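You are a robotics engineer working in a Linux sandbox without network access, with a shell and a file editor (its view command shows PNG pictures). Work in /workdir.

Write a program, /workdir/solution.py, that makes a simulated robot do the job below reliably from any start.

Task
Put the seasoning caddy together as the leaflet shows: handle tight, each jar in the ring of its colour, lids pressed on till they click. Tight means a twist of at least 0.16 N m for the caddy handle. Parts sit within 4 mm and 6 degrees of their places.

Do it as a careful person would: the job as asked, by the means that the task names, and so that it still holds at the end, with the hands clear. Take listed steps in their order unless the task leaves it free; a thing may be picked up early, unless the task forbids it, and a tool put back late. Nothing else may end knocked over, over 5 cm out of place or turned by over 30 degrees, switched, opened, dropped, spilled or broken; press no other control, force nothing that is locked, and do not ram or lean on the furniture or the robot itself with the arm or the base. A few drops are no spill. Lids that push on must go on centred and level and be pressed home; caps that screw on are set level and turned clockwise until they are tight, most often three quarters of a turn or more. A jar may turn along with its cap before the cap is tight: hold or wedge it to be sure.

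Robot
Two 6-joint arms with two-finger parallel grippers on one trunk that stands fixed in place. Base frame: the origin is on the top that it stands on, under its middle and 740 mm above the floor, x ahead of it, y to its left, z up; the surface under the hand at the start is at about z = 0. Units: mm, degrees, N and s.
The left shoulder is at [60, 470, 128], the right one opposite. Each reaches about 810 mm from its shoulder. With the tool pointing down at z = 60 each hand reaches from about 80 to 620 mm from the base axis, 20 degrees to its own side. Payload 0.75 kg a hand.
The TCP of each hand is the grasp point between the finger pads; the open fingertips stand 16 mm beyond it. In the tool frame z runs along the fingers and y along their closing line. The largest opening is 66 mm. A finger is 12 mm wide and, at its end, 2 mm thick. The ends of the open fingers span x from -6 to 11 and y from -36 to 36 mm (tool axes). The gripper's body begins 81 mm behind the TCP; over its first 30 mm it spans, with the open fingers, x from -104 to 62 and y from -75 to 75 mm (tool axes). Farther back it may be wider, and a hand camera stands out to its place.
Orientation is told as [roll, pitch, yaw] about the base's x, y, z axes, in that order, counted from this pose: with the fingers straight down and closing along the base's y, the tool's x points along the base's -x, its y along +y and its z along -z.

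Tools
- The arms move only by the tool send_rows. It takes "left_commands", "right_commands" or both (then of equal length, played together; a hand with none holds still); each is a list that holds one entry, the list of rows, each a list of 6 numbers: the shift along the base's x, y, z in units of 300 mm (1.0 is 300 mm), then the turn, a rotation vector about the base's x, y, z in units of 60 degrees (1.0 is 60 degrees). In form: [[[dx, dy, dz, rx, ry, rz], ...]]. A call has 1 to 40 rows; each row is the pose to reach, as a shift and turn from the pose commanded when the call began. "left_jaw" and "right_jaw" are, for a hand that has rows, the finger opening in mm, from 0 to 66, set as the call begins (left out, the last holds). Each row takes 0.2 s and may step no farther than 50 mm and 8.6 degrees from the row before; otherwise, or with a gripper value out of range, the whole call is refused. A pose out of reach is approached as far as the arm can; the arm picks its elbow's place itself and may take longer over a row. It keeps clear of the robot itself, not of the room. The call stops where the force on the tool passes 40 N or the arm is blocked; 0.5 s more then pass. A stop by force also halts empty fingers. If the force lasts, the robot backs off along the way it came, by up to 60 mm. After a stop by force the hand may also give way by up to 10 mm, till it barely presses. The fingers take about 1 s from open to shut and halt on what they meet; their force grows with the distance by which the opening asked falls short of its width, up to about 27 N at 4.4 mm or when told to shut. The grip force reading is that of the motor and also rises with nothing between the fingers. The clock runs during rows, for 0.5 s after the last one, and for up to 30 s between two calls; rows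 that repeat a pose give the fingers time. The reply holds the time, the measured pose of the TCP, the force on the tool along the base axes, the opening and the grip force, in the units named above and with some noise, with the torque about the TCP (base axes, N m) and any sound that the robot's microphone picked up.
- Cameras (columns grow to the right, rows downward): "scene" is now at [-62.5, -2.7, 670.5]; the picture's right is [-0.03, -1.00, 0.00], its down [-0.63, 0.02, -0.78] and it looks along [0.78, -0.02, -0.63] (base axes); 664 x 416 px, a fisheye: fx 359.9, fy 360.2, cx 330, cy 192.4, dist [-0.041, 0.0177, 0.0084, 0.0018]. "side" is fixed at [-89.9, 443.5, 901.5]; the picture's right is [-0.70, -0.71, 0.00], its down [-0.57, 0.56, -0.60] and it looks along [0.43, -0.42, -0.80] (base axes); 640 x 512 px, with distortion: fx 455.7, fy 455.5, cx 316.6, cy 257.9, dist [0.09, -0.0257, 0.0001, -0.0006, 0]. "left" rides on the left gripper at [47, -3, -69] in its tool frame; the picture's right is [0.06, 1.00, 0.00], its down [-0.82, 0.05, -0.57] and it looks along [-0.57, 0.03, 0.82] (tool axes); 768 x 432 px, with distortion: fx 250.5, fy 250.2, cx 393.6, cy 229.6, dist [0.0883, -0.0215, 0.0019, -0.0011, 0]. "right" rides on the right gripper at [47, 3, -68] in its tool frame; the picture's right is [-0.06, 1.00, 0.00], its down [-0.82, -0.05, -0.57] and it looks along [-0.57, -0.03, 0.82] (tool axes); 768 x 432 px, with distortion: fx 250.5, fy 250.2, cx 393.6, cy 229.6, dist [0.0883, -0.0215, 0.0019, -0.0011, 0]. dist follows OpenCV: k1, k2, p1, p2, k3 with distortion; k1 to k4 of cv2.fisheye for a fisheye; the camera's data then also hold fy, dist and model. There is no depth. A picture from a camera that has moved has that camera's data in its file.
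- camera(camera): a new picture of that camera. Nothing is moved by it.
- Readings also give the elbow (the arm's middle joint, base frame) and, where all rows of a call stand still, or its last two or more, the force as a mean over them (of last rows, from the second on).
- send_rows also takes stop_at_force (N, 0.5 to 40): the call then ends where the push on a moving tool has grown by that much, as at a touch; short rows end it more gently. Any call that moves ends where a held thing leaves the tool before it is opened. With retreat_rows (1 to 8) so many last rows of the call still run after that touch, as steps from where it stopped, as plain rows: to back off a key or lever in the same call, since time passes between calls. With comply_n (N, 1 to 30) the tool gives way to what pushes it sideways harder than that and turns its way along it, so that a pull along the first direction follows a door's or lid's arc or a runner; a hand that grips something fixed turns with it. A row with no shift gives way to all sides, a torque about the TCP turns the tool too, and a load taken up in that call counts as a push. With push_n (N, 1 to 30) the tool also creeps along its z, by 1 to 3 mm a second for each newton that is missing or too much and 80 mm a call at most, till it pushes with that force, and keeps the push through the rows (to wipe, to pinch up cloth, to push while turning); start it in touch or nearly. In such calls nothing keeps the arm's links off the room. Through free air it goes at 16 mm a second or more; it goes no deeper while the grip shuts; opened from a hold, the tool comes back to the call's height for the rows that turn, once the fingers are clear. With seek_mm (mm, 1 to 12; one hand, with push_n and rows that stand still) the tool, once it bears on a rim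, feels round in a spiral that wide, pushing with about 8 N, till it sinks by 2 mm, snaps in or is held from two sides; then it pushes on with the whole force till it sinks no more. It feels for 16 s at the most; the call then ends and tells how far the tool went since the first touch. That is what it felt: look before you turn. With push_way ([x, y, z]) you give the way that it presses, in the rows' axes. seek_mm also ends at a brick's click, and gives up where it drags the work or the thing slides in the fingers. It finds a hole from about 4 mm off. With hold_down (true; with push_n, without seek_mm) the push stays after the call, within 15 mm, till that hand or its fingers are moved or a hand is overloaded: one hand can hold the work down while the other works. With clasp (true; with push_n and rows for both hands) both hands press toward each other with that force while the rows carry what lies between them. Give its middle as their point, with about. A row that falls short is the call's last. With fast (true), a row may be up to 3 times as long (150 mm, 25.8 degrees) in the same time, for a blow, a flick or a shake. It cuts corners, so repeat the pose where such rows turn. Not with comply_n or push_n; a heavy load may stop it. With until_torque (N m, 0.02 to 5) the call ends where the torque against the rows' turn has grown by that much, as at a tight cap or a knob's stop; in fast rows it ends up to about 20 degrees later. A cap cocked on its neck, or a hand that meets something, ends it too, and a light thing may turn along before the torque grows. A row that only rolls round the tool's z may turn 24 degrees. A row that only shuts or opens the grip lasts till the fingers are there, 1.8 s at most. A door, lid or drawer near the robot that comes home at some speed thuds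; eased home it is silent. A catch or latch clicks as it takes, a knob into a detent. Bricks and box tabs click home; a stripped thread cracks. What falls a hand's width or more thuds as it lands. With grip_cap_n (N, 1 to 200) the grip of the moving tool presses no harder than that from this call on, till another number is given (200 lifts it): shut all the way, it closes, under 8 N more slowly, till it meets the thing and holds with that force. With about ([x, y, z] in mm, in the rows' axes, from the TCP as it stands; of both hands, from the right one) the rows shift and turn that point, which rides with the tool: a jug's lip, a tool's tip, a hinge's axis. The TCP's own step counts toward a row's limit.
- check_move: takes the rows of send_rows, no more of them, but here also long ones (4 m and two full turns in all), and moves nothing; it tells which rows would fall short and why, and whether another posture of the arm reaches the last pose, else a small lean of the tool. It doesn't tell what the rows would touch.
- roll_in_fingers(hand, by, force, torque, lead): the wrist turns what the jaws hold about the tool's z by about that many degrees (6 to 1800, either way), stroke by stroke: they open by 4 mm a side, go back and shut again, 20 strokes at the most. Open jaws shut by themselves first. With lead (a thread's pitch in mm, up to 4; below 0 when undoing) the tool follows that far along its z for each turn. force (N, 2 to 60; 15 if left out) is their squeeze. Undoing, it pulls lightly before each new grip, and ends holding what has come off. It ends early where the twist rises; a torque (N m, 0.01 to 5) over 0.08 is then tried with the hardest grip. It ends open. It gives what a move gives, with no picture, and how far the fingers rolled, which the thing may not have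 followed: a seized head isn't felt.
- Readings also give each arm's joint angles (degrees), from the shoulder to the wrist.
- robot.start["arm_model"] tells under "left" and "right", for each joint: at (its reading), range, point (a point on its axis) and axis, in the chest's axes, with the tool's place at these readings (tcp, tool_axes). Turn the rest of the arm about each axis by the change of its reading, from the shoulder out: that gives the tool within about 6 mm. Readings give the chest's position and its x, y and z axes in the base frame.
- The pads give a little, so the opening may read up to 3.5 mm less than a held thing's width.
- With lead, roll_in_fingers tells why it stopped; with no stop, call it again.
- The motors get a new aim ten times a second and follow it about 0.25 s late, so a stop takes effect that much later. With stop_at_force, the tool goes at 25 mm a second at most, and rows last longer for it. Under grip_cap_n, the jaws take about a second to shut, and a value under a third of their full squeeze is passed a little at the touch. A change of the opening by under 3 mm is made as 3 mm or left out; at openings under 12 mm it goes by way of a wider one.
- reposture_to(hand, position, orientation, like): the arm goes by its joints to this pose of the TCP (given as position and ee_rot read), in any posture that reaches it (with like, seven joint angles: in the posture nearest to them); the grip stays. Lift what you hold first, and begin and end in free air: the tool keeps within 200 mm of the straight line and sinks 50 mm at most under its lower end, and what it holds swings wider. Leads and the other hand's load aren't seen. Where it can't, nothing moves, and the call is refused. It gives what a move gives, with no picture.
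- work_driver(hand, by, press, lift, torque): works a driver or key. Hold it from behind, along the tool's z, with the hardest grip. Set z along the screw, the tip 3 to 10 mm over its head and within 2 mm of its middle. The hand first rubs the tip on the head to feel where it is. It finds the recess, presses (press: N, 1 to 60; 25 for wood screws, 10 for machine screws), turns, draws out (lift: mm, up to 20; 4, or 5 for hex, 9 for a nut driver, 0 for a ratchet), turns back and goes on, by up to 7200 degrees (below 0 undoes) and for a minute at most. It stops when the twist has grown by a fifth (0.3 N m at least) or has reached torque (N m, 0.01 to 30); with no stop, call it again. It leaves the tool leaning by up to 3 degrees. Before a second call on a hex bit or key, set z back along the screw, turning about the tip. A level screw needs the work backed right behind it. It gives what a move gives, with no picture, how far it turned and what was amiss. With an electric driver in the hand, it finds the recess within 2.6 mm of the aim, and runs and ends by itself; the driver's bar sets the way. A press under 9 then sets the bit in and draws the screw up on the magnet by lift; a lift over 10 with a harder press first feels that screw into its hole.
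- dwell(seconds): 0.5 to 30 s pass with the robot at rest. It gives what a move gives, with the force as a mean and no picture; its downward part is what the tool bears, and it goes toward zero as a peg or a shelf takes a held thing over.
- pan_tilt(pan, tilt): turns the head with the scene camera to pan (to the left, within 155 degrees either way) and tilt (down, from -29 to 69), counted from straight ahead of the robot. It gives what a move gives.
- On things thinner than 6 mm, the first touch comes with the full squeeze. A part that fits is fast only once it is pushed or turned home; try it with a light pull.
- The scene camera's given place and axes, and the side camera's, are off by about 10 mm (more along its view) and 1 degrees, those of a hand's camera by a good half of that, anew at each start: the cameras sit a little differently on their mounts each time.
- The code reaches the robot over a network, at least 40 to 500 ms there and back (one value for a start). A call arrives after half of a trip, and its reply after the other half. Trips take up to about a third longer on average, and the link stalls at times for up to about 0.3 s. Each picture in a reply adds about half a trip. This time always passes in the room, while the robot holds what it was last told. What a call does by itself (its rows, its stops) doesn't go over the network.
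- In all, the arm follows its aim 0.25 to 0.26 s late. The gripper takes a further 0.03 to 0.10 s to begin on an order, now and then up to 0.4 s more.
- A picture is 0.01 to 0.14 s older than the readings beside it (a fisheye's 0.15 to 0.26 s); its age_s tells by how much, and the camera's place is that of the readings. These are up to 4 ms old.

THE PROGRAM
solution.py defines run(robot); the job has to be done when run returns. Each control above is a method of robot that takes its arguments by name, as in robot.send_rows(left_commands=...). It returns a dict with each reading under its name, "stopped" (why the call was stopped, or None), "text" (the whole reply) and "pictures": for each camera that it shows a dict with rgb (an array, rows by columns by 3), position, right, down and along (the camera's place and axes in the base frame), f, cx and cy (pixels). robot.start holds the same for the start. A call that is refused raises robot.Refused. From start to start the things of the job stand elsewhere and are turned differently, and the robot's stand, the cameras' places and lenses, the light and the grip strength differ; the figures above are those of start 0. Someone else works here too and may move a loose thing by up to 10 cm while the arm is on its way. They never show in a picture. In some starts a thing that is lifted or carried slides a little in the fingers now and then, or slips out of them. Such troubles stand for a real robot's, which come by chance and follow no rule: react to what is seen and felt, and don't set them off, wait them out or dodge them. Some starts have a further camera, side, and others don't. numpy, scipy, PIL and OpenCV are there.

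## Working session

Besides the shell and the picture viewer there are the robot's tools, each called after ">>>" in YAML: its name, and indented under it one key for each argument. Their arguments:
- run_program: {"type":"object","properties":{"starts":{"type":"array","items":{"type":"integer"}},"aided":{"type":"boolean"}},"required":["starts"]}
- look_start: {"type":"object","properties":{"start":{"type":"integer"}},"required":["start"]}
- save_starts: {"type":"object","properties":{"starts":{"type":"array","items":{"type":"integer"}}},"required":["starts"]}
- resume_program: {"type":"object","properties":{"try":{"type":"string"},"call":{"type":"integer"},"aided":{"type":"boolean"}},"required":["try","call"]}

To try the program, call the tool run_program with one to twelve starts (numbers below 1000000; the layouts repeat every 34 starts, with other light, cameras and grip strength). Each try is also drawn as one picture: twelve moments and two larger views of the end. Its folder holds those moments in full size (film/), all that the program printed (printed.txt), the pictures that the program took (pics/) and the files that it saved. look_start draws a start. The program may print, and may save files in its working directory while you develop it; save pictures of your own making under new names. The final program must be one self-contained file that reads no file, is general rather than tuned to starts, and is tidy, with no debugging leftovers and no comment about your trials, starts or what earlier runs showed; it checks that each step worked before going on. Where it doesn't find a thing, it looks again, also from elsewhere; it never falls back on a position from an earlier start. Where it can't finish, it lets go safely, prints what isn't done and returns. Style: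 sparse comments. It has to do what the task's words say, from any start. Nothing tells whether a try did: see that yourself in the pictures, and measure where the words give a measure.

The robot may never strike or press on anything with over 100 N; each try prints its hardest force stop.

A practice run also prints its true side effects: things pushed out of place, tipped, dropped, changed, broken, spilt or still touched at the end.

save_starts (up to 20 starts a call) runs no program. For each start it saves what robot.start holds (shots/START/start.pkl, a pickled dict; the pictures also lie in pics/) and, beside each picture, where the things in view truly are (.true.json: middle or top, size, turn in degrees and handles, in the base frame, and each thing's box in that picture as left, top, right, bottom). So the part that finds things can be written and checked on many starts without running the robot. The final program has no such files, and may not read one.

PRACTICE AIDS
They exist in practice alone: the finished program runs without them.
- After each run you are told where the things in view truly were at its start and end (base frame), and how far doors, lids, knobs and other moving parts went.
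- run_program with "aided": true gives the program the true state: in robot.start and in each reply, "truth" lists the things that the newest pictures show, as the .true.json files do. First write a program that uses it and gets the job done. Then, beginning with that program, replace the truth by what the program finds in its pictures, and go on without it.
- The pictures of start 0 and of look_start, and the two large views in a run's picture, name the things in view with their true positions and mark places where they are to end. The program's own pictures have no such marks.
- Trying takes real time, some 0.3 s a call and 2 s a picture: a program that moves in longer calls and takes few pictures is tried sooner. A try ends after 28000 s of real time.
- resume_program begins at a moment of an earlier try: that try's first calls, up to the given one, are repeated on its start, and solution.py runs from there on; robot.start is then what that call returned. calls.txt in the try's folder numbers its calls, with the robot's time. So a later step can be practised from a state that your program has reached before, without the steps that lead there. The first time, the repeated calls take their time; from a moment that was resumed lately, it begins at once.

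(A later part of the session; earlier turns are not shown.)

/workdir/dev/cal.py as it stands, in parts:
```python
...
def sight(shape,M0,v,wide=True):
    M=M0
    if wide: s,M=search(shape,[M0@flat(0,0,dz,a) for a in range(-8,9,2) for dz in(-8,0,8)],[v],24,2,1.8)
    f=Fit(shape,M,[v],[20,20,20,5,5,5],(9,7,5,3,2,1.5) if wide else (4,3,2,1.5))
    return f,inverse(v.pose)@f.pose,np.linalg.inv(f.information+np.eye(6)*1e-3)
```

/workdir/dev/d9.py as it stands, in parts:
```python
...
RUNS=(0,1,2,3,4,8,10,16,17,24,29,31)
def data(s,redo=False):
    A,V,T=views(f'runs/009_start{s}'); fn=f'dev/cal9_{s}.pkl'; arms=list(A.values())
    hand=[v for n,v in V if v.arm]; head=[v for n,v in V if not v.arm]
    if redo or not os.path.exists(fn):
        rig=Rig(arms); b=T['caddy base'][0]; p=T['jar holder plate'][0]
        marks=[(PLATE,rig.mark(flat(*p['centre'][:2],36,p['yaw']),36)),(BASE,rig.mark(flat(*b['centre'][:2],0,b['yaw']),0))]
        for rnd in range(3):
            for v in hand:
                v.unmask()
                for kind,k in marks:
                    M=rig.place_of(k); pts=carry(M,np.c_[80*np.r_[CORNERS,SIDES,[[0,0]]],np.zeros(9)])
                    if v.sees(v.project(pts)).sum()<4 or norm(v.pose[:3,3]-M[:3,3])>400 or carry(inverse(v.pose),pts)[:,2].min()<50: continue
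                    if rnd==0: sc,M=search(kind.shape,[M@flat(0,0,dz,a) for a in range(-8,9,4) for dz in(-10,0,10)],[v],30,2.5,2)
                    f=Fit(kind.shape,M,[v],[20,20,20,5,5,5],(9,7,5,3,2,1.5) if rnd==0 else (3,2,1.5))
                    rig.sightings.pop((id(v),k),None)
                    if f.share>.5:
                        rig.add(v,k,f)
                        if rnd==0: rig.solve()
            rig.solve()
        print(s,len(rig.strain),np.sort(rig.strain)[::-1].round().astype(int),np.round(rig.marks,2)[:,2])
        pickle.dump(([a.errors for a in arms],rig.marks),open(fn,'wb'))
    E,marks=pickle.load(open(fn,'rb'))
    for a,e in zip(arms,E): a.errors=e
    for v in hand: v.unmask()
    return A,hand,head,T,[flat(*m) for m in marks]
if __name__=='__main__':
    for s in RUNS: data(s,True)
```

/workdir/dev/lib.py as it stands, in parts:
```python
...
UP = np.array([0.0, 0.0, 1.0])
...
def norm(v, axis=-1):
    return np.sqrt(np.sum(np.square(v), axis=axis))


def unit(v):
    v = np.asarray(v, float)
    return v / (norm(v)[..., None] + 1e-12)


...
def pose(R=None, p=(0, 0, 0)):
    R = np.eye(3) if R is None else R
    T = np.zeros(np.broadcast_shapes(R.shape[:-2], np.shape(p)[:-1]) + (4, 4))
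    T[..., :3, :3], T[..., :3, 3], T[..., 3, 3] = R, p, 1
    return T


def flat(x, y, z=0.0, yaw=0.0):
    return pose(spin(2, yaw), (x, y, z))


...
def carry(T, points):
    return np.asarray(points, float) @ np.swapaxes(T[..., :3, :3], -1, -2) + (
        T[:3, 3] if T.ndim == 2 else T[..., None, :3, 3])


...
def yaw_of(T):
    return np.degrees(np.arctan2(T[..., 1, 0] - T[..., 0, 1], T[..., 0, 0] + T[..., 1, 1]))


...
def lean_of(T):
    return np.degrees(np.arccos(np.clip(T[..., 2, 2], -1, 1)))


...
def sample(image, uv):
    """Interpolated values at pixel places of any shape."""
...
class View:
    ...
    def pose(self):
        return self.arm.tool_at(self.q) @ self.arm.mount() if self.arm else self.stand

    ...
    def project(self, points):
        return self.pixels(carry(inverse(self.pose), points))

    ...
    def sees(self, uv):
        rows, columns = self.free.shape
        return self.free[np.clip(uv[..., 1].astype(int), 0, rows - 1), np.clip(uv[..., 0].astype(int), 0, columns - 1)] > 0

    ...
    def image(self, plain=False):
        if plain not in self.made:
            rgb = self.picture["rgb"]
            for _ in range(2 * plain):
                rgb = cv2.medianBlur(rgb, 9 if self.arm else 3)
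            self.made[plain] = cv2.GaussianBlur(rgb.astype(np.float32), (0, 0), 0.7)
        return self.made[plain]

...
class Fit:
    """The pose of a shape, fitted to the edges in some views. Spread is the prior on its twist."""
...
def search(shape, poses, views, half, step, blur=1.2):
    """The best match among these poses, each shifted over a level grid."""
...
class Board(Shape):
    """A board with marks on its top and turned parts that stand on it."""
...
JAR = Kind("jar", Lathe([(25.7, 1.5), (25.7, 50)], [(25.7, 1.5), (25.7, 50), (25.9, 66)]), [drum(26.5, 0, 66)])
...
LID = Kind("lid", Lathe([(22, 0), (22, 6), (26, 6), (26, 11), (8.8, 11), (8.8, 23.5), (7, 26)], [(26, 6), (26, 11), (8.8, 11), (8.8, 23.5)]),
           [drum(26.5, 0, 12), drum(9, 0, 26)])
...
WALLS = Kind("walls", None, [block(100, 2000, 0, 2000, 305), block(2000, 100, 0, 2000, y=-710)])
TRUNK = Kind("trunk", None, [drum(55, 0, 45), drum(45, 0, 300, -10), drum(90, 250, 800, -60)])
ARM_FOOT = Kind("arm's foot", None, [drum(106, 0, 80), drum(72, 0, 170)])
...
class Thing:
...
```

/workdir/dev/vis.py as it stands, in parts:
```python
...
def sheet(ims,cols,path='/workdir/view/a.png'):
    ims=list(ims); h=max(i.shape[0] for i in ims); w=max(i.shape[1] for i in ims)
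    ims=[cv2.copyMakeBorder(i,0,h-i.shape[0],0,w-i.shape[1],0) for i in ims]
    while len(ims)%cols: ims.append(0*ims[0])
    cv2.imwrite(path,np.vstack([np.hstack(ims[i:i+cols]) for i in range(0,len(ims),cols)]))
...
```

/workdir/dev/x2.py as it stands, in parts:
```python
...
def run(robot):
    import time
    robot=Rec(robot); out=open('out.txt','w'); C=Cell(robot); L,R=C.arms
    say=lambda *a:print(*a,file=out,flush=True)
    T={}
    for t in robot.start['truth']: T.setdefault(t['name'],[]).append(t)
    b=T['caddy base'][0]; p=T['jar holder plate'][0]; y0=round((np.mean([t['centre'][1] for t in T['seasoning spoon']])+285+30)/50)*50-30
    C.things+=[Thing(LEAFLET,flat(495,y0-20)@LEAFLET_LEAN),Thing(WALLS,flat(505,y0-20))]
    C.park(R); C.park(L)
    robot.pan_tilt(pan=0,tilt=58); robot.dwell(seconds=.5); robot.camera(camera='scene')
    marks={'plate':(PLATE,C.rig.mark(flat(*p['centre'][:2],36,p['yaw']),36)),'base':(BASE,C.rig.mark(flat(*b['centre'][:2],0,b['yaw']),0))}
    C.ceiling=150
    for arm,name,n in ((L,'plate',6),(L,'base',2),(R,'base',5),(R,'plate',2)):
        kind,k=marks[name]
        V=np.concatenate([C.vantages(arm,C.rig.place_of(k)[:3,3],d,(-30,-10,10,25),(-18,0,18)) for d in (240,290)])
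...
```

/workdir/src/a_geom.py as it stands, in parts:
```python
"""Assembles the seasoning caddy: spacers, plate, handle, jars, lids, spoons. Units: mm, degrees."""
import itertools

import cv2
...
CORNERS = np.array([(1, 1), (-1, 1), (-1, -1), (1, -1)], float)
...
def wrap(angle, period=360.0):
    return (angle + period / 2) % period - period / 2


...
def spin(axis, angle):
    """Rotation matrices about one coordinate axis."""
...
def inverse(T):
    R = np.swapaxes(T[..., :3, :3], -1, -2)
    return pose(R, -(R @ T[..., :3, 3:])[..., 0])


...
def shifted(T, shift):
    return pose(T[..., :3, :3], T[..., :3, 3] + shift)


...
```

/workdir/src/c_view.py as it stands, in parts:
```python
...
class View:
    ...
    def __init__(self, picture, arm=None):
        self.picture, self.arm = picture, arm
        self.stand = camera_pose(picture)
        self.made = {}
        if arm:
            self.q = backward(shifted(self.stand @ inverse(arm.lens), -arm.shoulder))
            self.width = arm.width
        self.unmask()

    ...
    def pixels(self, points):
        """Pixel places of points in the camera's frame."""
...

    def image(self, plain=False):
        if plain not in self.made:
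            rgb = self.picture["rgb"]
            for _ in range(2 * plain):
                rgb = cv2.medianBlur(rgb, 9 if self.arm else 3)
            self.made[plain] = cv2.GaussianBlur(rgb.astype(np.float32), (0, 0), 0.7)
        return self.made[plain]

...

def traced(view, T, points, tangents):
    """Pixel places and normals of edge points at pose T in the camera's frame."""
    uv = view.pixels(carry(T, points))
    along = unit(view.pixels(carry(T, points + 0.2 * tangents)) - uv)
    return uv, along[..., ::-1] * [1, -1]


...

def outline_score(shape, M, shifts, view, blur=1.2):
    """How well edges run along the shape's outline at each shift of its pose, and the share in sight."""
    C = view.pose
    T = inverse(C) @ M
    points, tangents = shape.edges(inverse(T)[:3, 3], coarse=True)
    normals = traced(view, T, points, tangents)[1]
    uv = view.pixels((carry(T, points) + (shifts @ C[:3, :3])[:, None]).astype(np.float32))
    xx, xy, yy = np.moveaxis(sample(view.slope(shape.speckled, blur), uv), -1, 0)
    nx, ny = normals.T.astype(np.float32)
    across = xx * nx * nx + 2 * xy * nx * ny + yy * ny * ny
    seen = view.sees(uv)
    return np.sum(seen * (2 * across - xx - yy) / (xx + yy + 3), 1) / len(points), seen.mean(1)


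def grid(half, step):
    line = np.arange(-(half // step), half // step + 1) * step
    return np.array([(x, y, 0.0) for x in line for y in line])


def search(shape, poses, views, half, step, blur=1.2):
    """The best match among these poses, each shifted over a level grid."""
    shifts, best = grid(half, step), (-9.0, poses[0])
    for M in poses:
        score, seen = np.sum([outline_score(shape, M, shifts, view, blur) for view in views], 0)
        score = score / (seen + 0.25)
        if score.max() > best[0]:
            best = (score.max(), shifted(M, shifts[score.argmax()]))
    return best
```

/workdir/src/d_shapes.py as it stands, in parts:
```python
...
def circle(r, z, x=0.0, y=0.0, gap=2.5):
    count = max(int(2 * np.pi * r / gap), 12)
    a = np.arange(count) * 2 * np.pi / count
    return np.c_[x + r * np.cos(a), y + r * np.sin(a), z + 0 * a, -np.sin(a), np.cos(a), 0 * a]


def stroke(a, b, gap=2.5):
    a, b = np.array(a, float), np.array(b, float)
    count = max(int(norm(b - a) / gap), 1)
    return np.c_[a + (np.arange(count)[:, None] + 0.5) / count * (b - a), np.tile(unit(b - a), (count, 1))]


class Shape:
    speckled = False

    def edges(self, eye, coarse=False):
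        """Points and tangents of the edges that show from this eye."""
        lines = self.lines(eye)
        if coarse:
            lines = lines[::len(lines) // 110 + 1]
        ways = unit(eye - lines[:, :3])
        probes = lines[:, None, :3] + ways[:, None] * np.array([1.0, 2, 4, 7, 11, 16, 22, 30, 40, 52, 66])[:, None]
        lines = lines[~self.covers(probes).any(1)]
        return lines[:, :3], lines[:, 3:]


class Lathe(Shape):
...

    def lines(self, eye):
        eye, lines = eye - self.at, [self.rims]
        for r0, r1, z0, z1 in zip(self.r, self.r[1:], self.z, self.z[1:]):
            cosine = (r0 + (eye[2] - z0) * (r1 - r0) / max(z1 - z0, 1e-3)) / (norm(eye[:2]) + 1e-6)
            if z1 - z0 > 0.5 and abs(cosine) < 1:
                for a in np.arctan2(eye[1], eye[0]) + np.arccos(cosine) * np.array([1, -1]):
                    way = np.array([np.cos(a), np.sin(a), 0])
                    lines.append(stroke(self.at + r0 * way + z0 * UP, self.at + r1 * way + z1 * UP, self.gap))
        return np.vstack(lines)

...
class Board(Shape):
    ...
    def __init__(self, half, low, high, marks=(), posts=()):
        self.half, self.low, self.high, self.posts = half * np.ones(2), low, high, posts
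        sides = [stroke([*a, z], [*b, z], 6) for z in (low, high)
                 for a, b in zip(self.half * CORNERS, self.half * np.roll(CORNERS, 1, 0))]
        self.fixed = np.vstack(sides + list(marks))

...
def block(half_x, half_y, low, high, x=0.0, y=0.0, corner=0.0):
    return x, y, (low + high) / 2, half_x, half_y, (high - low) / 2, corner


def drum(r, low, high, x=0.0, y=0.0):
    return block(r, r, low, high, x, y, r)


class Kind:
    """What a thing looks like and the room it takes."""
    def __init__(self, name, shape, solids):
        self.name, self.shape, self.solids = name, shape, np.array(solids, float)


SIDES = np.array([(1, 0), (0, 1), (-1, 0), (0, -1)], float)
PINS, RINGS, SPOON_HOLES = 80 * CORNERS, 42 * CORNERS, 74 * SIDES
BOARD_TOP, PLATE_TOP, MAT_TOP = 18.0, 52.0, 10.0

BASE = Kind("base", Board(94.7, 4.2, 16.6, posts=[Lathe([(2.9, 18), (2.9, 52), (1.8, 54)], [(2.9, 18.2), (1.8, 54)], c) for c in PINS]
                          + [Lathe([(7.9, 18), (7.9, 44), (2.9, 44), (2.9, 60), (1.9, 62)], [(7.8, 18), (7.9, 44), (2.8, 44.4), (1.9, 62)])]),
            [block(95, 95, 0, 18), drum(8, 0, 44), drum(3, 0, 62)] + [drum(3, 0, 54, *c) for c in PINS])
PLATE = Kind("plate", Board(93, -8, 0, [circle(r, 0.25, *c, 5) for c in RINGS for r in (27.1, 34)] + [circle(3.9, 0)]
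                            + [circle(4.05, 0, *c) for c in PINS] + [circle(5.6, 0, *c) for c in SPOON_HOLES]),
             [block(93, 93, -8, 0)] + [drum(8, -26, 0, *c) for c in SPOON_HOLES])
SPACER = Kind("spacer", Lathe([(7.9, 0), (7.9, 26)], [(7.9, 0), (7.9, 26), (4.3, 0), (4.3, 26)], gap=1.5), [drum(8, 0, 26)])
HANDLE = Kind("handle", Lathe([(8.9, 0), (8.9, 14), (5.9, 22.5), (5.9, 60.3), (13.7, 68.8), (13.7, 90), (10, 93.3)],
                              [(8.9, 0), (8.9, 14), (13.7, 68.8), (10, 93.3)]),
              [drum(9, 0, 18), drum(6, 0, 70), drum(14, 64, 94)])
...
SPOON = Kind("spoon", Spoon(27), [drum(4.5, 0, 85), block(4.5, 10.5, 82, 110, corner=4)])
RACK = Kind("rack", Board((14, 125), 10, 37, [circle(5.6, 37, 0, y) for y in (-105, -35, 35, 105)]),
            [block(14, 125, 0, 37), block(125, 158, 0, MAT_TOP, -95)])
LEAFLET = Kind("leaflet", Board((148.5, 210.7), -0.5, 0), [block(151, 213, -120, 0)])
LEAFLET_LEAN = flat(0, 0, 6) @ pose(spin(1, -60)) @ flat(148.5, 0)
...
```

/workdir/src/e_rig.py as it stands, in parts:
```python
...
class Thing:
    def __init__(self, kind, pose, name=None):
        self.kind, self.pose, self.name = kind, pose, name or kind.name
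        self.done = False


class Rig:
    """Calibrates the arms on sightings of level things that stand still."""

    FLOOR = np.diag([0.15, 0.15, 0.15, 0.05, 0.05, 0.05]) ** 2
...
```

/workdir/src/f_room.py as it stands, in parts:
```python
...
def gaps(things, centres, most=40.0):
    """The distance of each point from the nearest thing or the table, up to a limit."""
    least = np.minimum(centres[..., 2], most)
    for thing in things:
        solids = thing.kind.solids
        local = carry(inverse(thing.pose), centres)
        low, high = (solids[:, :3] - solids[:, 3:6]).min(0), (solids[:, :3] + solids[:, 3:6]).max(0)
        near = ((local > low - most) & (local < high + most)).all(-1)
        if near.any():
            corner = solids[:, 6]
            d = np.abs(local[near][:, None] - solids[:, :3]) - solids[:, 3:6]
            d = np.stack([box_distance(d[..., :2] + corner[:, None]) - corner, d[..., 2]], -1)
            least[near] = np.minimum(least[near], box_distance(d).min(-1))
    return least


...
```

View /workdir/view/a.png

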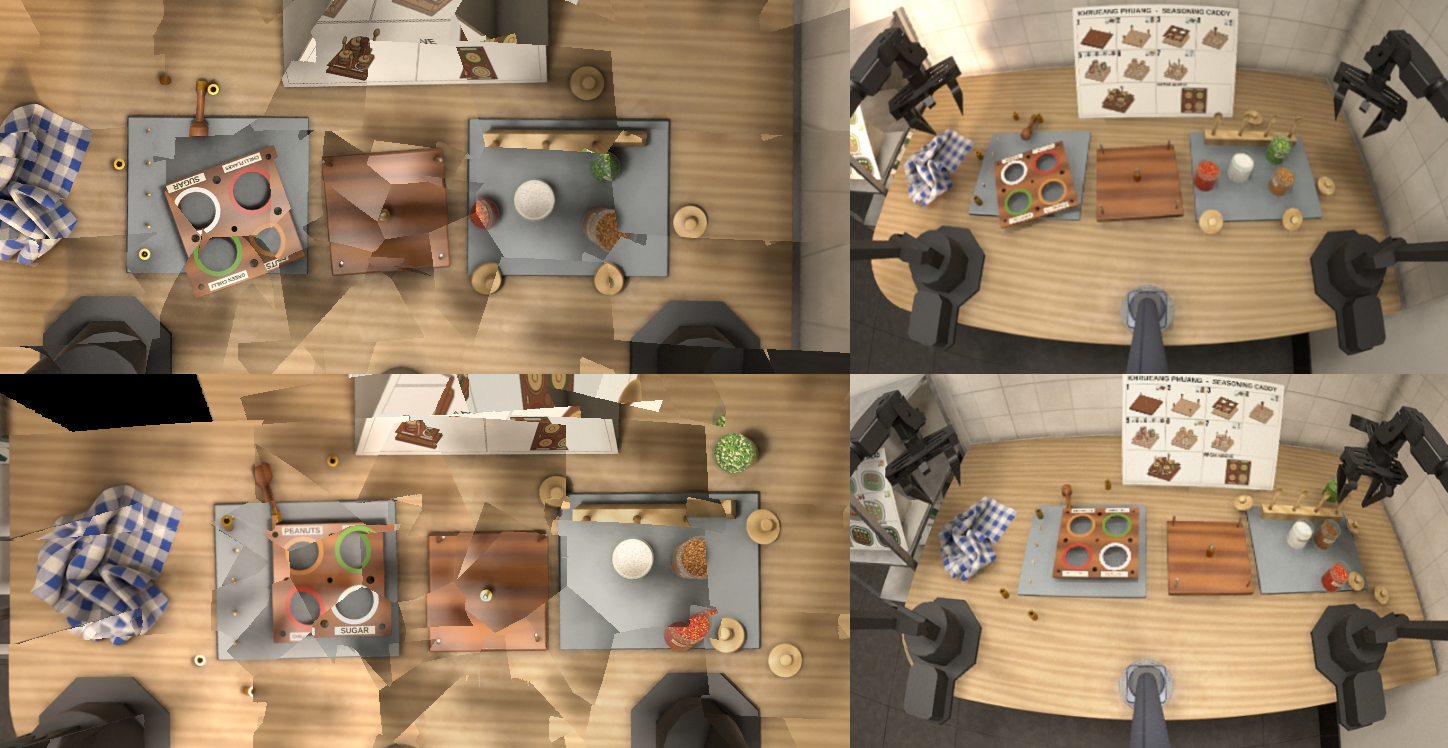

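```bash
cd /workdir && cat > dev/t26.py <<'E'
from d9 import *
MAT=Board((125,145),0,10)
ims=[];pg=[]
for s in (0,3,10,17,24,31):
    A,H,S,T,(P,B)=data(s)
    V=[v for v in H if norm(v.pose[:2,3]-P[:2,3])<230][:8]
    sc,M=search(MAT,[flat(P[0,3],P[1,3]+40,0,a) for a in range(-15,16,3)],V,70,4,2.5)
    f=Fit(MAT,M,V,[5,5,.1,.01,.01,3]); M=f.pose; print(s,round(sc,2),f.share.round(2),M[:3,3],yaw_of(M).round(1))
    X,Y=np.meshgrid(np.arange(140,-140,-.7),np.arange(160,60,-.7),indexing='ij'); acc=[]
    for v in H:
        if norm(v.pose[:2,3]-carry(M,[0,110,0])[:2])>200: continue
        uv=v.project(carry(M,np.stack([X,Y,0*X+10],-1))); acc.append(np.where(v.sees(uv)[...,None],sample(v.image(),uv),np.nan))
    ims.append(np.nan_to_num(np.nanmean(acc,0)).astype(np.uint8)[...,::-1])
    if s in(3,17,24):
        for v in H:
            p=carry(M,[-50,110,10]); e=v.pose[:3,3]-p; uv=v.project(p[None])
            if v.sees(uv)[0] and 130<norm(e[:2])<260 and e[2]<230 and len(pg)<4:
                side=unit(np.cross(e,UP)); Z,X2=np.meshgrid(np.arange(40,-10,-.125),np.arange(-10,10,.125),indexing='ij')
                pg.append(sample(v.image(),v.project(p+X2[...,None]*side+Z[...,None]*UP)).astype(np.uint8)[...,::-1])
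top=np.hstack(ims+pg)
A,H,S,T,(P,B)=data(17); out=[]
for v in (H[-1],H[-3],H[-5],H[-4]):
    im=v.image(); b=np.log((im[...,1]+8)/(im[...,2]+8)); out.append(np.hstack([cv2.resize(v.picture['rgb'][...,::-1],None,fx=.48,fy=.48),cv2.resize(np.clip(b*170,0,255).astype(np.uint8)[...,None].repeat(3,2),None,fx=.48,fy=.48)]))
bot=np.vstack([np.hstack(out[:2]),np.hstack(out[2:])])
sheet([top,bot],1)
E
python3 dev/t26.py 2>&1 | grep -v -i warn
```

```text
0 0.74 0.62 [346.61 282.71  -0.58] -2.8
3 0.6 0.55 [328.46 292.99  -0.46] -0.4
10 0.56 0.53 [331.51 161.32  -0.47] -0.9
17 0.61 0.56 [311.78 148.95  -0.05] 1.5
24 0.72 0.63 [328.13 177.81  -0.57] -3.8
31 0.71 0.51 [308.57  45.73  -0.34] -0.7
```

View /workdir/view/a.png

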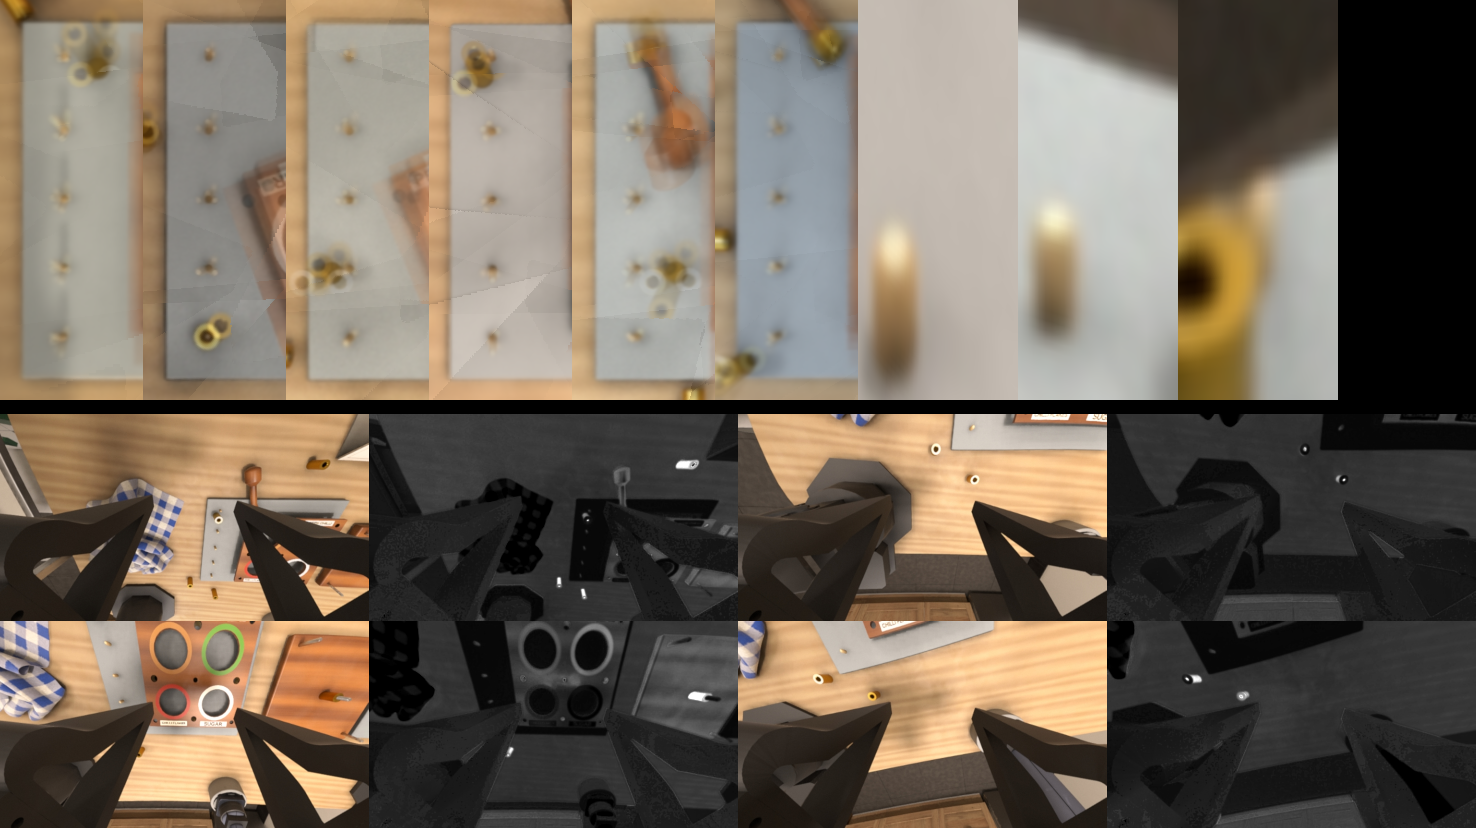

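```bash
cd /workdir && python3 - <<'E'
p='src/a_geom.py'; s=open(p).read()
s=s.replace("import itertools\n","import functools\nimport itertools\n")
open(p,'w').write(s)

p='src/c_view.py'; s=open(p).read()
a=s.index("    def image(self"); b=s.index("def traced")
s=s[:a]+'''    @functools.cached_property
    def despeckled(self):
        size = 9 if self.arm else 3
        return cv2.medianBlur(cv2.medianBlur(self.picture["rgb"], size), size)

    @functools.lru_cache(6)
    def image(self, plain=False):
        return cv2.GaussianBlur((self.despeckled if plain else self.picture["rgb"]).astype(np.float32), (0, 0), 0.7)

    def grain(self, uv, plain, blur):
        """The way that edges run at these pixels, as the cosine and sine of twice their normal's angle."""
        shrink = 2 if blur > 2 else 1
        if (plain, blur) not in self.grains:
            soft = cv2.GaussianBlur(40 * np.log(self.image(plain) + 25), (0, 0), blur)
            gx, gy = (cv2.Sobel(soft, -1, *way)[::shrink, ::shrink] * (blur + 0.7) / 8 for way in ((1, 0), (0, 1)))
            xx, xy, yy = (cv2.transform(g, np.ones((1, 3))) for g in (gx * gx, gx * gy, gy * gy))
            self.grains[plain, blur] = (128 + 127 * cv2.merge([xx - yy, 2 * xy]) / (xx + yy + 3)[..., None]).round().astype(np.uint8)
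        return (sample(self.grains[plain, blur], uv / shrink).astype(np.float32) - 128) / 127

    def tint(self, points, plain=False):
        """The logarithms of red to green and of green to blue at these points."""
        uv = self.project(points)
        tint = -np.diff(np.log(sample(self.image(plain), uv) + 8))
        return np.where(self.sees(uv)[..., None], tint, np.nan)


'''+s[b:]
s=s.replace("self.made = {}","self.grains = {}")
a=s.index("    xx, xy, yy = np.moveaxis"); b=s.index("def grid")
s=s[:a]+'''    nx, ny = normals.T.astype(np.float32)
    grain, seen = view.grain(uv, shape.speckled, blur), view.sees(uv)
    return np.mean(seen * (grain[..., 0] * (nx * nx - ny * ny) + grain[..., 1] * 2 * nx * ny), 1), seen.mean(1)


'''+s[b:]
a=s.index("def search")
s=s[:a]+'''def search(shape, poses, views, shifts, blur):
    """The best score and pose among these poses, each tried at all shifts."""
    best = (-9.0, poses[0])
    for M in poses:
        score, seen = np.sum([outline_score(shape, M, shifts, view, blur) for view in views], 0)
        score = score / (seen + 0.25)
        if score.max() > best[0]:
            best = (score.max(), shifted(M, shifts[score.argmax()]))
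    return best


'''
s=s.replace("def outline_score(shape, M, shifts, view, blur=1.2)","def outline_score(shape, M, shifts, view, blur)")
open(p,'w').write(s)

p='src/d_shapes.py'; s=open(p).read()
s=s.replace('''class Shape:''','''def square(half, z, x=0.0):
    corners = half * CORNERS + [x, 0]
    return [stroke([*a, z], [*b, z], 6) for a, b in zip(corners, np.roll(corners, 1, 0))]


class Shape:''')
a=s.index("        sides = [stroke"); b=s.index("    def lines",a)
s=s[:a]+"        self.fixed = np.vstack(square(half, low) + square(half, high) + list(marks))\n\n"+s[b:]
s=s.replace('''[circle(5.6, 37, 0, y) for y in (-105, -35, 35, 105)]),''','''[circle(5.6, 37, *c) for c in RACK_HOLES] + square((125, 158), MAT_TOP, -95)),''')
s=s.replace('''BOARD_TOP, PLATE_TOP,''','''RACK_HOLES = [(0, y) for y in (-105, -35, 35, 105)]
BOARD_TOP, PLATE_TOP,''')
s=s.replace('''LEAFLET = Kind''','''MAT = Kind("mat", Board((125, 145), 0, MAT_TOP), [block(125, 145, 0, MAT_TOP)] + [drum(2.5, 0, 22, x, 115) for x in range(-98, 99, 49)])
LEAFLET = Kind''')
s=s.replace('''        self.name, self.shape, self.solids = name, shape, np.array(solids, float)
''','''        self.name, self.shape, self.solids = name, shape, np.array(solids, float)
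        self.low = (self.solids[:, :3] - self.solids[:, 3:6]).min(0)
        self.high = (self.solids[:, :3] + self.solids[:, 3:6]).max(0)
        self.middle = (self.low + self.high) / 2
''')
open(p,'w').write(s)

p='src/f_room.py'; s=open(p).read()
s=s.replace('''        low, high = (solids[:, :3] - solids[:, 3:6]).min(0), (solids[:, :3] + solids[:, 3:6]).max(0)
        near = ((local > low - most) & (local < high + most)).all(-1)
''','''        near = ((local > thing.kind.low - most) & (local < thing.kind.high + most)).all(-1)
''')
open(p,'w').write(s)

p='src/e_rig.py'; s=open(p).read()
s=s.replace('''        self.done = False
''','''        self.done = False

    @property
    def middle(self):
        return carry(self.pose, self.kind.middle)
''')
open(p,'w').write(s)
E
cat > src/h_find.py <<'E'
# ---------------------------------------------------------------- finding things in pictures

COLOURS = ("green", "orange", "red", "white")
RING_TINTS = np.array([(-0.25, 0.85), (0.5, 0.7), (1.0, 0.2), (0.05, 0.08)])
FILL_TINTS = np.array([(-0.2, 0.9), (0.42, 0.8), (1.0, 0.4), (0.05, 0.1)])


def lying(heading, z, dip=0.0):
    return pose(spin(2, heading) @ spin(1, 90 - dip), (0, 0, z))


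def rests(kind):
    """The ways in which a loose thing may rest on the table, on a mat or on a mat's edge."""
    level = [flat(0, 0, z) for z in (0, MAT_TOP)]
    if kind is SPACER:
        return np.array(level + [lying(a, z + 8) @ flat(0, 0, -13) for a in range(0, 180, 20) for z in (0, MAT_TOP)])
    if kind is HANDLE:
        return np.array(level + [lying(a, z + 8.5, dip) @ flat(0, 0, -7) for a in range(0, 360, 10) for z, dip in ((0, 5), (0, 12), (10, 5), (11, -4))])
    return np.array(level + [pose(spin(2, a) @ spin(1, lean), (0, 0, z)) for a in range(0, 360, 45) for lean, z in ((13, 5), (24, 9))])


def patch(xs, ys, step):
    return np.array([(x, y, 0.0) for x in np.arange(xs[0], xs[1] + 1, step) for y in np.arange(ys[0], ys[1] + 1, step)])


def watchers(views, point, things, count=3, size=14.0):
    """The views that show a point best, among those with a free line of sight."""
    ranked = []
    for view in views:
        C = view.pose
        eye, local = C[:3, 3] - point, carry(inverse(C), point)
        if local[2] > 40 and eye[2] > 0.45 * norm(eye) and view.sees(view.pixels(local + size * np.c_[SIDES, np.zeros(4)])).all():
            ranked.append((norm(eye) ** 2 / eye[2], view, point + unit(eye) * np.arange(size, 170, 7)[:, None]))
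    ranked.sort(key=lambda entry: entry[0])
    return list(itertools.islice((view for _, view, ray in ranked if gaps(things, ray, 5.0).min() > 0), count))


def mean_tint(views, points, plain=False):
    tints = np.concatenate([view.tint(points, plain) for view in views])
    tints = tints[~np.isnan(tints[:, 0])]
    return np.median(tints, 0) if len(tints) else np.zeros(2)


def match_colours(tints, known):
    """Which of the known tints each of these is, none of them twice."""
    return min(itertools.permutations(range(len(known)), len(tints)), key=lambda order: np.sum((known[list(order)] - tints) ** 2))


def fill_tint(M, views):
    return mean_tint(views, carry(M, np.vstack([circle(10, z)[:, :3] for z in (25, 40)])), True)


def find_board(kind, poses, views, spots, step=5.0):
    """A large level thing, looked for around each of these spots."""
    tries = sorted((search(kind.shape, shifted(np.array(poses), spot), views, grid(40, step), 2.5) for spot in spots), key=lambda t: -t[0])
    score, M = max((search(kind.shape, [pose(spin(2, a) @ M[:3, :3], M[:3, 3]) for a in (-4, -2, 0, 2, 4)], views, grid(8, 2), 1.2)
                    for _, M in tries[:4]), key=lambda t: t[0])
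    return score, Fit(kind.shape, M, views, [5, 5, 0.01, 0.01, 0.01, 3], (3, 2, 1.5)).pose


def examine(kind, poses, views, half=8):
    """The score and pose of a small thing that may be near one of these poses."""
    M = search(kind.shape, poses, views, grid(half, 2), 2.5)[1]
    M = Fit(kind.shape, M, views, [3, 3, 3, 6, 6, 6] if len(views) > 1 else [3, 3, 0.3, 2, 2, 6], (4, 3, 2, 1.5)).pose
    return search(kind.shape, [M], views, np.zeros((1, 3)), 1.2)[0], M


def brass_spots(views, spots):
    """Those of the spots where some views show brass, the plainest first."""
    hits = []
    for view in views:
        points = spots + np.array([8, 16, 24])[:, None, None] * UP
        tint, eye = view.tint(points), view.pose[:3, 3] - spots
        brass = np.clip(tint[..., 1] - 0.8, 0, 0.4) * (np.abs(tint[..., 0] - 0.35) < 0.45)
        valid = (eye[:, 2] > 0.45 * norm(eye)) & (norm(eye) < 450) & (carry(inverse(view.pose), spots)[:, 2] > 40)
        hits.append(np.where(valid[None], brass, np.nan))
    seen = np.sum(~np.isnan(hits), 0)
    strength, found = (np.nansum(hits, 0) / (seen + 1)).max(0), []
    while strength.max() > 0.03 and len(found) < 16:
        found.append(spots[strength.argmax()])
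        strength[norm(spots - found[-1]) < 15] = 0
    return found


def candidates(kind, views, xs, ys, things):
    """Scored places for one kind of loose thing within these bounds, the likeliest first."""
    found, tall = [], [thing for thing in things if thing.kind is not MAT]
    if kind in (SPACER, HANDLE):
        spots = patch(xs, ys, 4)
        spots = brass_spots(views, spots[gaps(tall, spots + 14 * UP, 3.0) > 2])
    else:
        for spot in patch(xs, ys, 44):
            near = watchers(views, spot + 15 * UP + kind.middle, tall)
            if near:
                found.append(search(kind.shape, [shifted(flat(0, 0, 5), spot)], near, grid(24, 4), 2.5))
        spots = []
        for _, M in sorted(found, key=lambda t: -t[0]):
            if gaps(tall, carry(M, [kind.middle + 4 * UP]))[0] > 5 and all(norm(M[:2, 3] - spot[:2]) > 20 for spot in spots):
                spots.append(M[:3, 3] * [1, 1, 0])
        spots, found = spots[:14], []
    for spot in spots:
        near = watchers(views, spot + (10 + kind.middle[2] * (kind is not HANDLE)) * UP, tall, 4)
        if near:
            score, M = examine(kind, shifted(rests(kind), spot), near)
            found.append((score, M, near))
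    return sorted(found, key=lambda t: -t[0])


E
python3 build.py; sed -i 's/\],\[v\],30,2.5,2)/],[v],grid(30,2.5),2.5)/' dev/d9.py
cat > dev/t27.py <<'E'
from d9 import *
for s in RUNS:
    A,H,S,T,(P,B)=data(s); h=S[0]; t=time.time()
    spots=patch((200,440),(-400,480),80)
    sp,Mp=find_board(PLATE,[flat(0,0,36,a) for a in range(-45,45,6)],[h],spots)
    sb,Mb=find_board(BASE,[flat(0,0,0,a) for a in range(-45,45,6)],[h],[p for p in spots if norm(p-Mp[:3,3])>150])
    t1=time.time()-t
    sr,Mr=find_board(RACK,[flat(0,0,0,a) for a in range(-12,13,4)],[h],[p for p in patch((360,520),(-560,400),80) if norm(p-Mp[:3,3])>200 and norm(p-Mb[:3,3])>200])
    sm,Mm=find_board(MAT,[flat(0,0,0,a) for a in range(-12,13,4)],[h],grid(80,80)+Mp[:3,3]*[1,1,0])
    sl,Ml=find_board(LEAFLET,[flat(0,0,0,a)@LEAFLET_LEAN for a in (-4,0,4)],[h],patch((460,540),(-320,320),80))
    Ml=Ml@inverse(LEAFLET_LEAN); sp_=np.mean([t['centre'][:2] for t in T['seasoning spoon']],0)
    print(s,np.array([sp,sb,sr,sm,sl]),(Mp-P)[:2,3].round(),(Mb-B)[:2,3].round(),wrap(np.array([yaw_of(Mp)-yaw_of(P),yaw_of(Mb)-yaw_of(B)]),90).round(),(Mr[:2,3]-sp_).round(),(Mm-P)[:2,3].round(),Ml[:2,3].round(),yaw_of(Ml).round(),round(t1,1),round(time.time()-t,1))
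E
python3 dev/t27.py
```

```text
0 [0.66 0.25 0.38 0.62 0.63] [36. -5.] [ -10. -237.] [-1. 10.] [ 81. 308.] [36. 28.] [537. -56.] -1.0 2.1 2.4
1 [0.56 0.21 0.37 0.53 0.62] [ 6. 11.] [ 14. 579.] [  0. -43.] [10.  0.] [-31.  55.] [ 525. -135.] 1.0 2.1 2.5
2 [0.68 0.38 0.4  0.67 0.58] [-12.  14.] [-17.  18.] [-1. -0.] [-28.  22.] [-15.  50.] [ 480. -133.] 0.0 2.1 2.5
3 [0.65 0.3  0.43 0.55 0.63] [-10.  -3.] [-9.  1.] [0. 0.] [-15.   5.] [33. 24.] [487. -27.] 1.0 2.1 2.5
4 [0.63 0.3  0.5  0.67 0.64] [17. -0.] [13. -3.] [-1. -1.] [  6. -10.] [18. 35.] [524.   2.] -2.0 1.9 2.3
8 [0.61 0.33 0.52 0.62 0.67] [-2. 17.] [-2. 11.] [1. 1.] [ 1. 12.] [ 2. 54.] [508.  84.] -0.0 2.0 2.4
10 [0.61 0.38 0.49 0.5  0.51] [ 6. -7.] [1. 1.] [-1.  0.] [-7. 14.] [47. 31.] [ 514. -138.] -0.0 2.0 2.4
16 [0.59 0.22 0.44 0.57 0.63] [10. 13.] [-5. 11.] [0. 5.] [9. 0.] [28. 50.] [ 528. -141.] -0.0 2.0 2.4
17 [0.66 0.38 0.49 0.68 0.72] [ 4. -1.] [-3. -1.] [-1. -1.] [-9. -1.] [ 7. 35.] [ 509. -144.] -1.0 2.0 2.4
24 [0.64 0.35 0.45 0.62 0.68] [-2. -8.] [-1. -5.] [-0. -0.] [-0. -4.] [ 7. 26.] [ 505. -162.] 3.0 2.0 2.4
29 [0.52 0.25 0.33 0.59 0.43] [11. 29.] [12. 17.] [1. 4.] [32. 13.] [ 3. 81.] [544. -48.] 0.0 2.1 2.5
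31 [0.62 0.4  0.52 0.64 0.69] [13.  4.] [6. 2.] [-1. -1.] [6. 6.] [11. 39.] [ 530. -236.] -1.0 2.0 2.4
```

```bash
cd /workdir && cat > dev/t27.py <<'E'
from d9 import *
def coarse(h):
    spots=patch((160,480),(-480,480),80)
    sp,Mp=find_board(PLATE,[flat(0,0,z,a) for a in range(-45,45,6) for z in (26,46)],[h],spots)
    spots=patch((160,480),(-480,480),10); spots=spots[norm(spots[:,:2]-Mp[:2,3])>170]
    red=np.nan_to_num(h.tint(spots[:,None]+grid(80,20)+BOARD_TOP*UP)[...,0]); red=np.minimum(red,np.percentile(red,95)).mean(1)
    sb,Mb=find_board(BASE,[flat(0,0,Mp[2,3]-36,a) for a in range(-45,45,6)],[h],[spots[red.argmax()]])
    return sp,Mp,sb,Mb,red.max()-np.median(red)
if __name__=='__main__':
  for s in RUNS:
    A,H,S,T,(P,B)=data(s); h=S[0]; t=time.time()
    sp,Mp,sb,Mb,red=coarse(h)
    sr,Mr=find_board(RACK,[flat(0,0,0,a) for a in range(-12,13,4)],[h],[p for p in patch((360,520),(-560,400),80) if norm(p-Mp[:3,3])>200 and norm(p-Mb[:3,3])>200])
    sp_=np.mean([t['centre'][:2] for t in T['seasoning spoon']],0)
    print(s,np.array([sp,sb,sr,red]),(Mp-P)[:3,3].round(),(Mb-B)[:2,3].round(),wrap(np.array([yaw_of(Mp)-yaw_of(P),yaw_of(Mb)-yaw_of(B)]),90).round(),(Mr[:2,3]-sp_).round(),round(time.time()-t,1))
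E
python3 dev/t27.py
cat > dev/t28.py <<'E'
from d9 import *
def world(s):
    A,H,S,T,(P,B)=data(s); t=time.time()
    things=[Thing(TRUNK,np.eye(4)),Thing(PLATE,P),Thing(BASE,B)]+[Thing(ARM_FOOT,flat(60,y)) for y in(470,-470)]
    c=np.mean([t['centre'][:2] for t in T['seasoning spoon']],0); c=np.r_[c+[12,-15],0]
    V=sorted(H,key=lambda v:norm(v.pose[:3,3]-c+[50,0,0]))[:5]
    sr,Mr=find_board(RACK,[flat(0,0,0,a) for a in range(-12,13,4)],V,[c]); things.append(Thing(RACK,Mr))
    y0=round((Mr[1,3]+285+30)/50)*50-30
    things+=[Thing(LEAFLET,flat(505,y0-20)@LEAFLET_LEAN),Thing(WALLS,flat(505,y0-20))]
    return A,H,T,things,sr
if __name__=='__main__':
  for s in map(int,sys.argv[1:]):
    A,H,T,things,sr=world(s); print('==',s,round(sr,2))
    for kind,key,n in ((JAR,'jar',4),(LID,'lid',4),(HANDLE,'handle',1),(SPACER,'spacer',4)):
        t=time.time(); C=candidates(kind,H,(90,570),(-720,600),things); tr=np.array([x['centre'] for k,v in T.items() if k.endswith(key) for x in v]); out=[]; got=[]
        for sc,M,near in C:
            c=carry(M,kind.middle)
            if any(norm(c-g)<12 for g in got): continue
            d=norm(tr-c).min(); got.append(c); out.append(f'{sc:.2f}'+(f'({d:.0f},{lean_of(M):.0f})' if d<20 else f'[{c[0]:.0f},{c[1]:.0f},{lean_of(M):.0f}]'))
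            if len(got)<=n: things.append(Thing(kind,M))
        print(key,' '.join(out[:n+2]),f'{time.time()-t:.1f}s')
E
python3 dev/t28.py 0 1 2 3 4 8
```

```text
0 [0.62 0.15 0.54 0.26] [ 44.  -1. -10.] [ 30. -10.] [-1.  1.] [26. -7.] 2.4
1 [0.6  0.17 0.37 0.27] [-2.  9. 10.] [-27.  10.] [0. 1.] [10.  0.] 2.5
2 [0.67 0.41 0.4  0.25] [ -6.  16. -10.] [-11.  16.] [-1. -1.] [-28.  22.] 2.5
3 [0.65 0.31 0.43 0.25] [ -4.   1. -10.] [-5.  1.] [-0.  0.] [-15.   5.] 2.5
4 [0.59 0.32 0.5  0.26] [ 24.   4. -10.] [18. -2.] [-1. -0.] [  6. -10.] 2.4
8 [0.63 0.29 0.52 0.25] [-9. 11. 10.] [-7. 10.] [1. 1.] [ 1. 12.] 2.4
10 [0.66 0.37 0.49 0.26] [ 13.  -5. -10.] [11. -2.] [-1. -1.] [-7. 14.] 2.5
16 [0.62 0.35 0.44 0.26] [ 4. 11. 10.] [3. 9.] [0. 0.] [9. 0.] 2.5
17 [0.62 0.36 0.49 0.26] [ 10.  -0. -10.] [ 1. -3.] [-1. -1.] [-9. -1.] 2.4
24 [0.66 0.38 0.45 0.25] [  5.  -7. -10.] [ 4. -7.] [-0. -1.] [-0. -4.] 2.4
29 [0.59 0.33 0.36 0.27] [ 4. 26. 10.] [ 6. 18.] [1. 1.] [ 81. 332.] 2.4
31 [0.66 0.26 0.52 0.29] [ 7.  4. 10.] [-8.  3.] [-1. -3.] [6. 6.] 2.4
== 0 0.69
jar 0.64[301,209,3] 0.62[305,291,2] 0.59(4,1) 0.58(3,0) 0.58[383,203,4] 0.49[389,288,16] 4.9s
lid 0.82[337,-501,1] 0.80(5,0) 0.75[241,-273,1] 0.67[208,-496,12] 0.54[385,205,10] 0.47[385,292,2] 3.8s
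handle 0.26[442,368,1] 0.23[127,402,82] 0.23[148,387,93] 9.8s
spacer 0.80(7,0) 0.76(7,0) 0.57(8,90) 0.54(6,90) 0.38(18,88) 0.32[469,408,95] 1.5s
== 1 0.62
jar 0.71[318,150,4] 0.59[338,70,3] 0.58(3,1) 0.57[420,90,13] 0.55[403,171,0] 0.54(3,1) 5.1s
lid 0.79[365,-534,1] 0.77(2,2) 0.77[201,-375,1] 0.62[467,-471,17] 0.50[401,171,23] 0.35[344,-475,27] 3.8s
handle 0.48(3,82) 0.24[252,24,79] 0.24[454,255,85] 10.2s
spacer 0.73(5,1) 0.72(2,0) 0.70(5,1) 0.52(3,88) 0.20[473,320,5] 0.19[195,221,85] 1.6s
== 2 0.67
jar 0.75[282,67,16] 0.63(4,0) 0.57[367,64,16] 0.55(4,1) 0.54[367,149,3] 0.53(4,1) 5.4s
lid 0.79(3,6) 0.77[215,-452,1] 0.75[190,-373,25] 0.68[341,-533,1] 0.58[370,148,21] 0.50[283,149,4] 4.4s
handle 0.55(5,85) 0.24[185,-40,77] 0.24[167,351,94] 10.0s
spacer 0.78(3,0) 0.73(2,0) 0.72(3,0) 0.33(10,89) 0.31[486,265,95] 0.28[495,268,98] 1.5s
== 3 0.61
jar 0.58(3,0) 0.56[307,320,16] 0.55[336,241,3] 0.54[228,290,13] 0.53(3,1) 0.52(9,22) 5.0s
lid 0.77[286,-463,1] 0.77(2,26) 0.71[507,-298,1] 0.69[191,-333,27] 0.53[257,214,15] 0.35[298,-137,3] 3.8s
handle 0.54(6,76) 0.40[234,409,3] 0.26[410,437,93] 9.7s
spacer 0.84(5,1) 0.81(5,0) 0.76(6,0) 0.75(5,1) 0.35(19,89) 0.19[357,424,100] 1.4s
== 4 0.58
jar 0.58(7,0) 0.56[272,321,15] 0.54[267,236,15] 0.50(8,12) 0.48[351,232,2] 0.45(8,0) 4.9s
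lid 0.75[139,88,2] 0.71(7,1) 0.65[496,-259,1] 0.56[355,233,11] 0.55[273,-459,18] 0.52[360,315,20] 3.8s
handle 0.63(5,85) 0.36[263,183,83] 0.33[199,334,1] 9.9s
spacer 0.80(5,0) 0.78(6,0) 0.48(4,91) 0.47(6,90) 0.45(15,1) 0.39(20,3) 1.5s
== 8 0.63
jar 0.69(1,1) 0.61[252,287,15] 0.49[266,365,16] 0.47(1,0) 0.45(1,0) 0.44[349,358,3] 4.9s
lid 0.79(1,1) 0.75[166,-362,1] 0.73[193,-180,28] 0.68[450,-384,23] 0.54[356,358,28] 0.49[346,275,11] 3.6s
handle 0.60(3,77) 0.27[195,430,1] 0.26[454,222,88] 9.9s
spacer 0.80(3,1) 0.74(4,0) 0.71(2,0) 0.69(4,90) 0.26[359,535,3] 0.21(18,6) 1.5s
```

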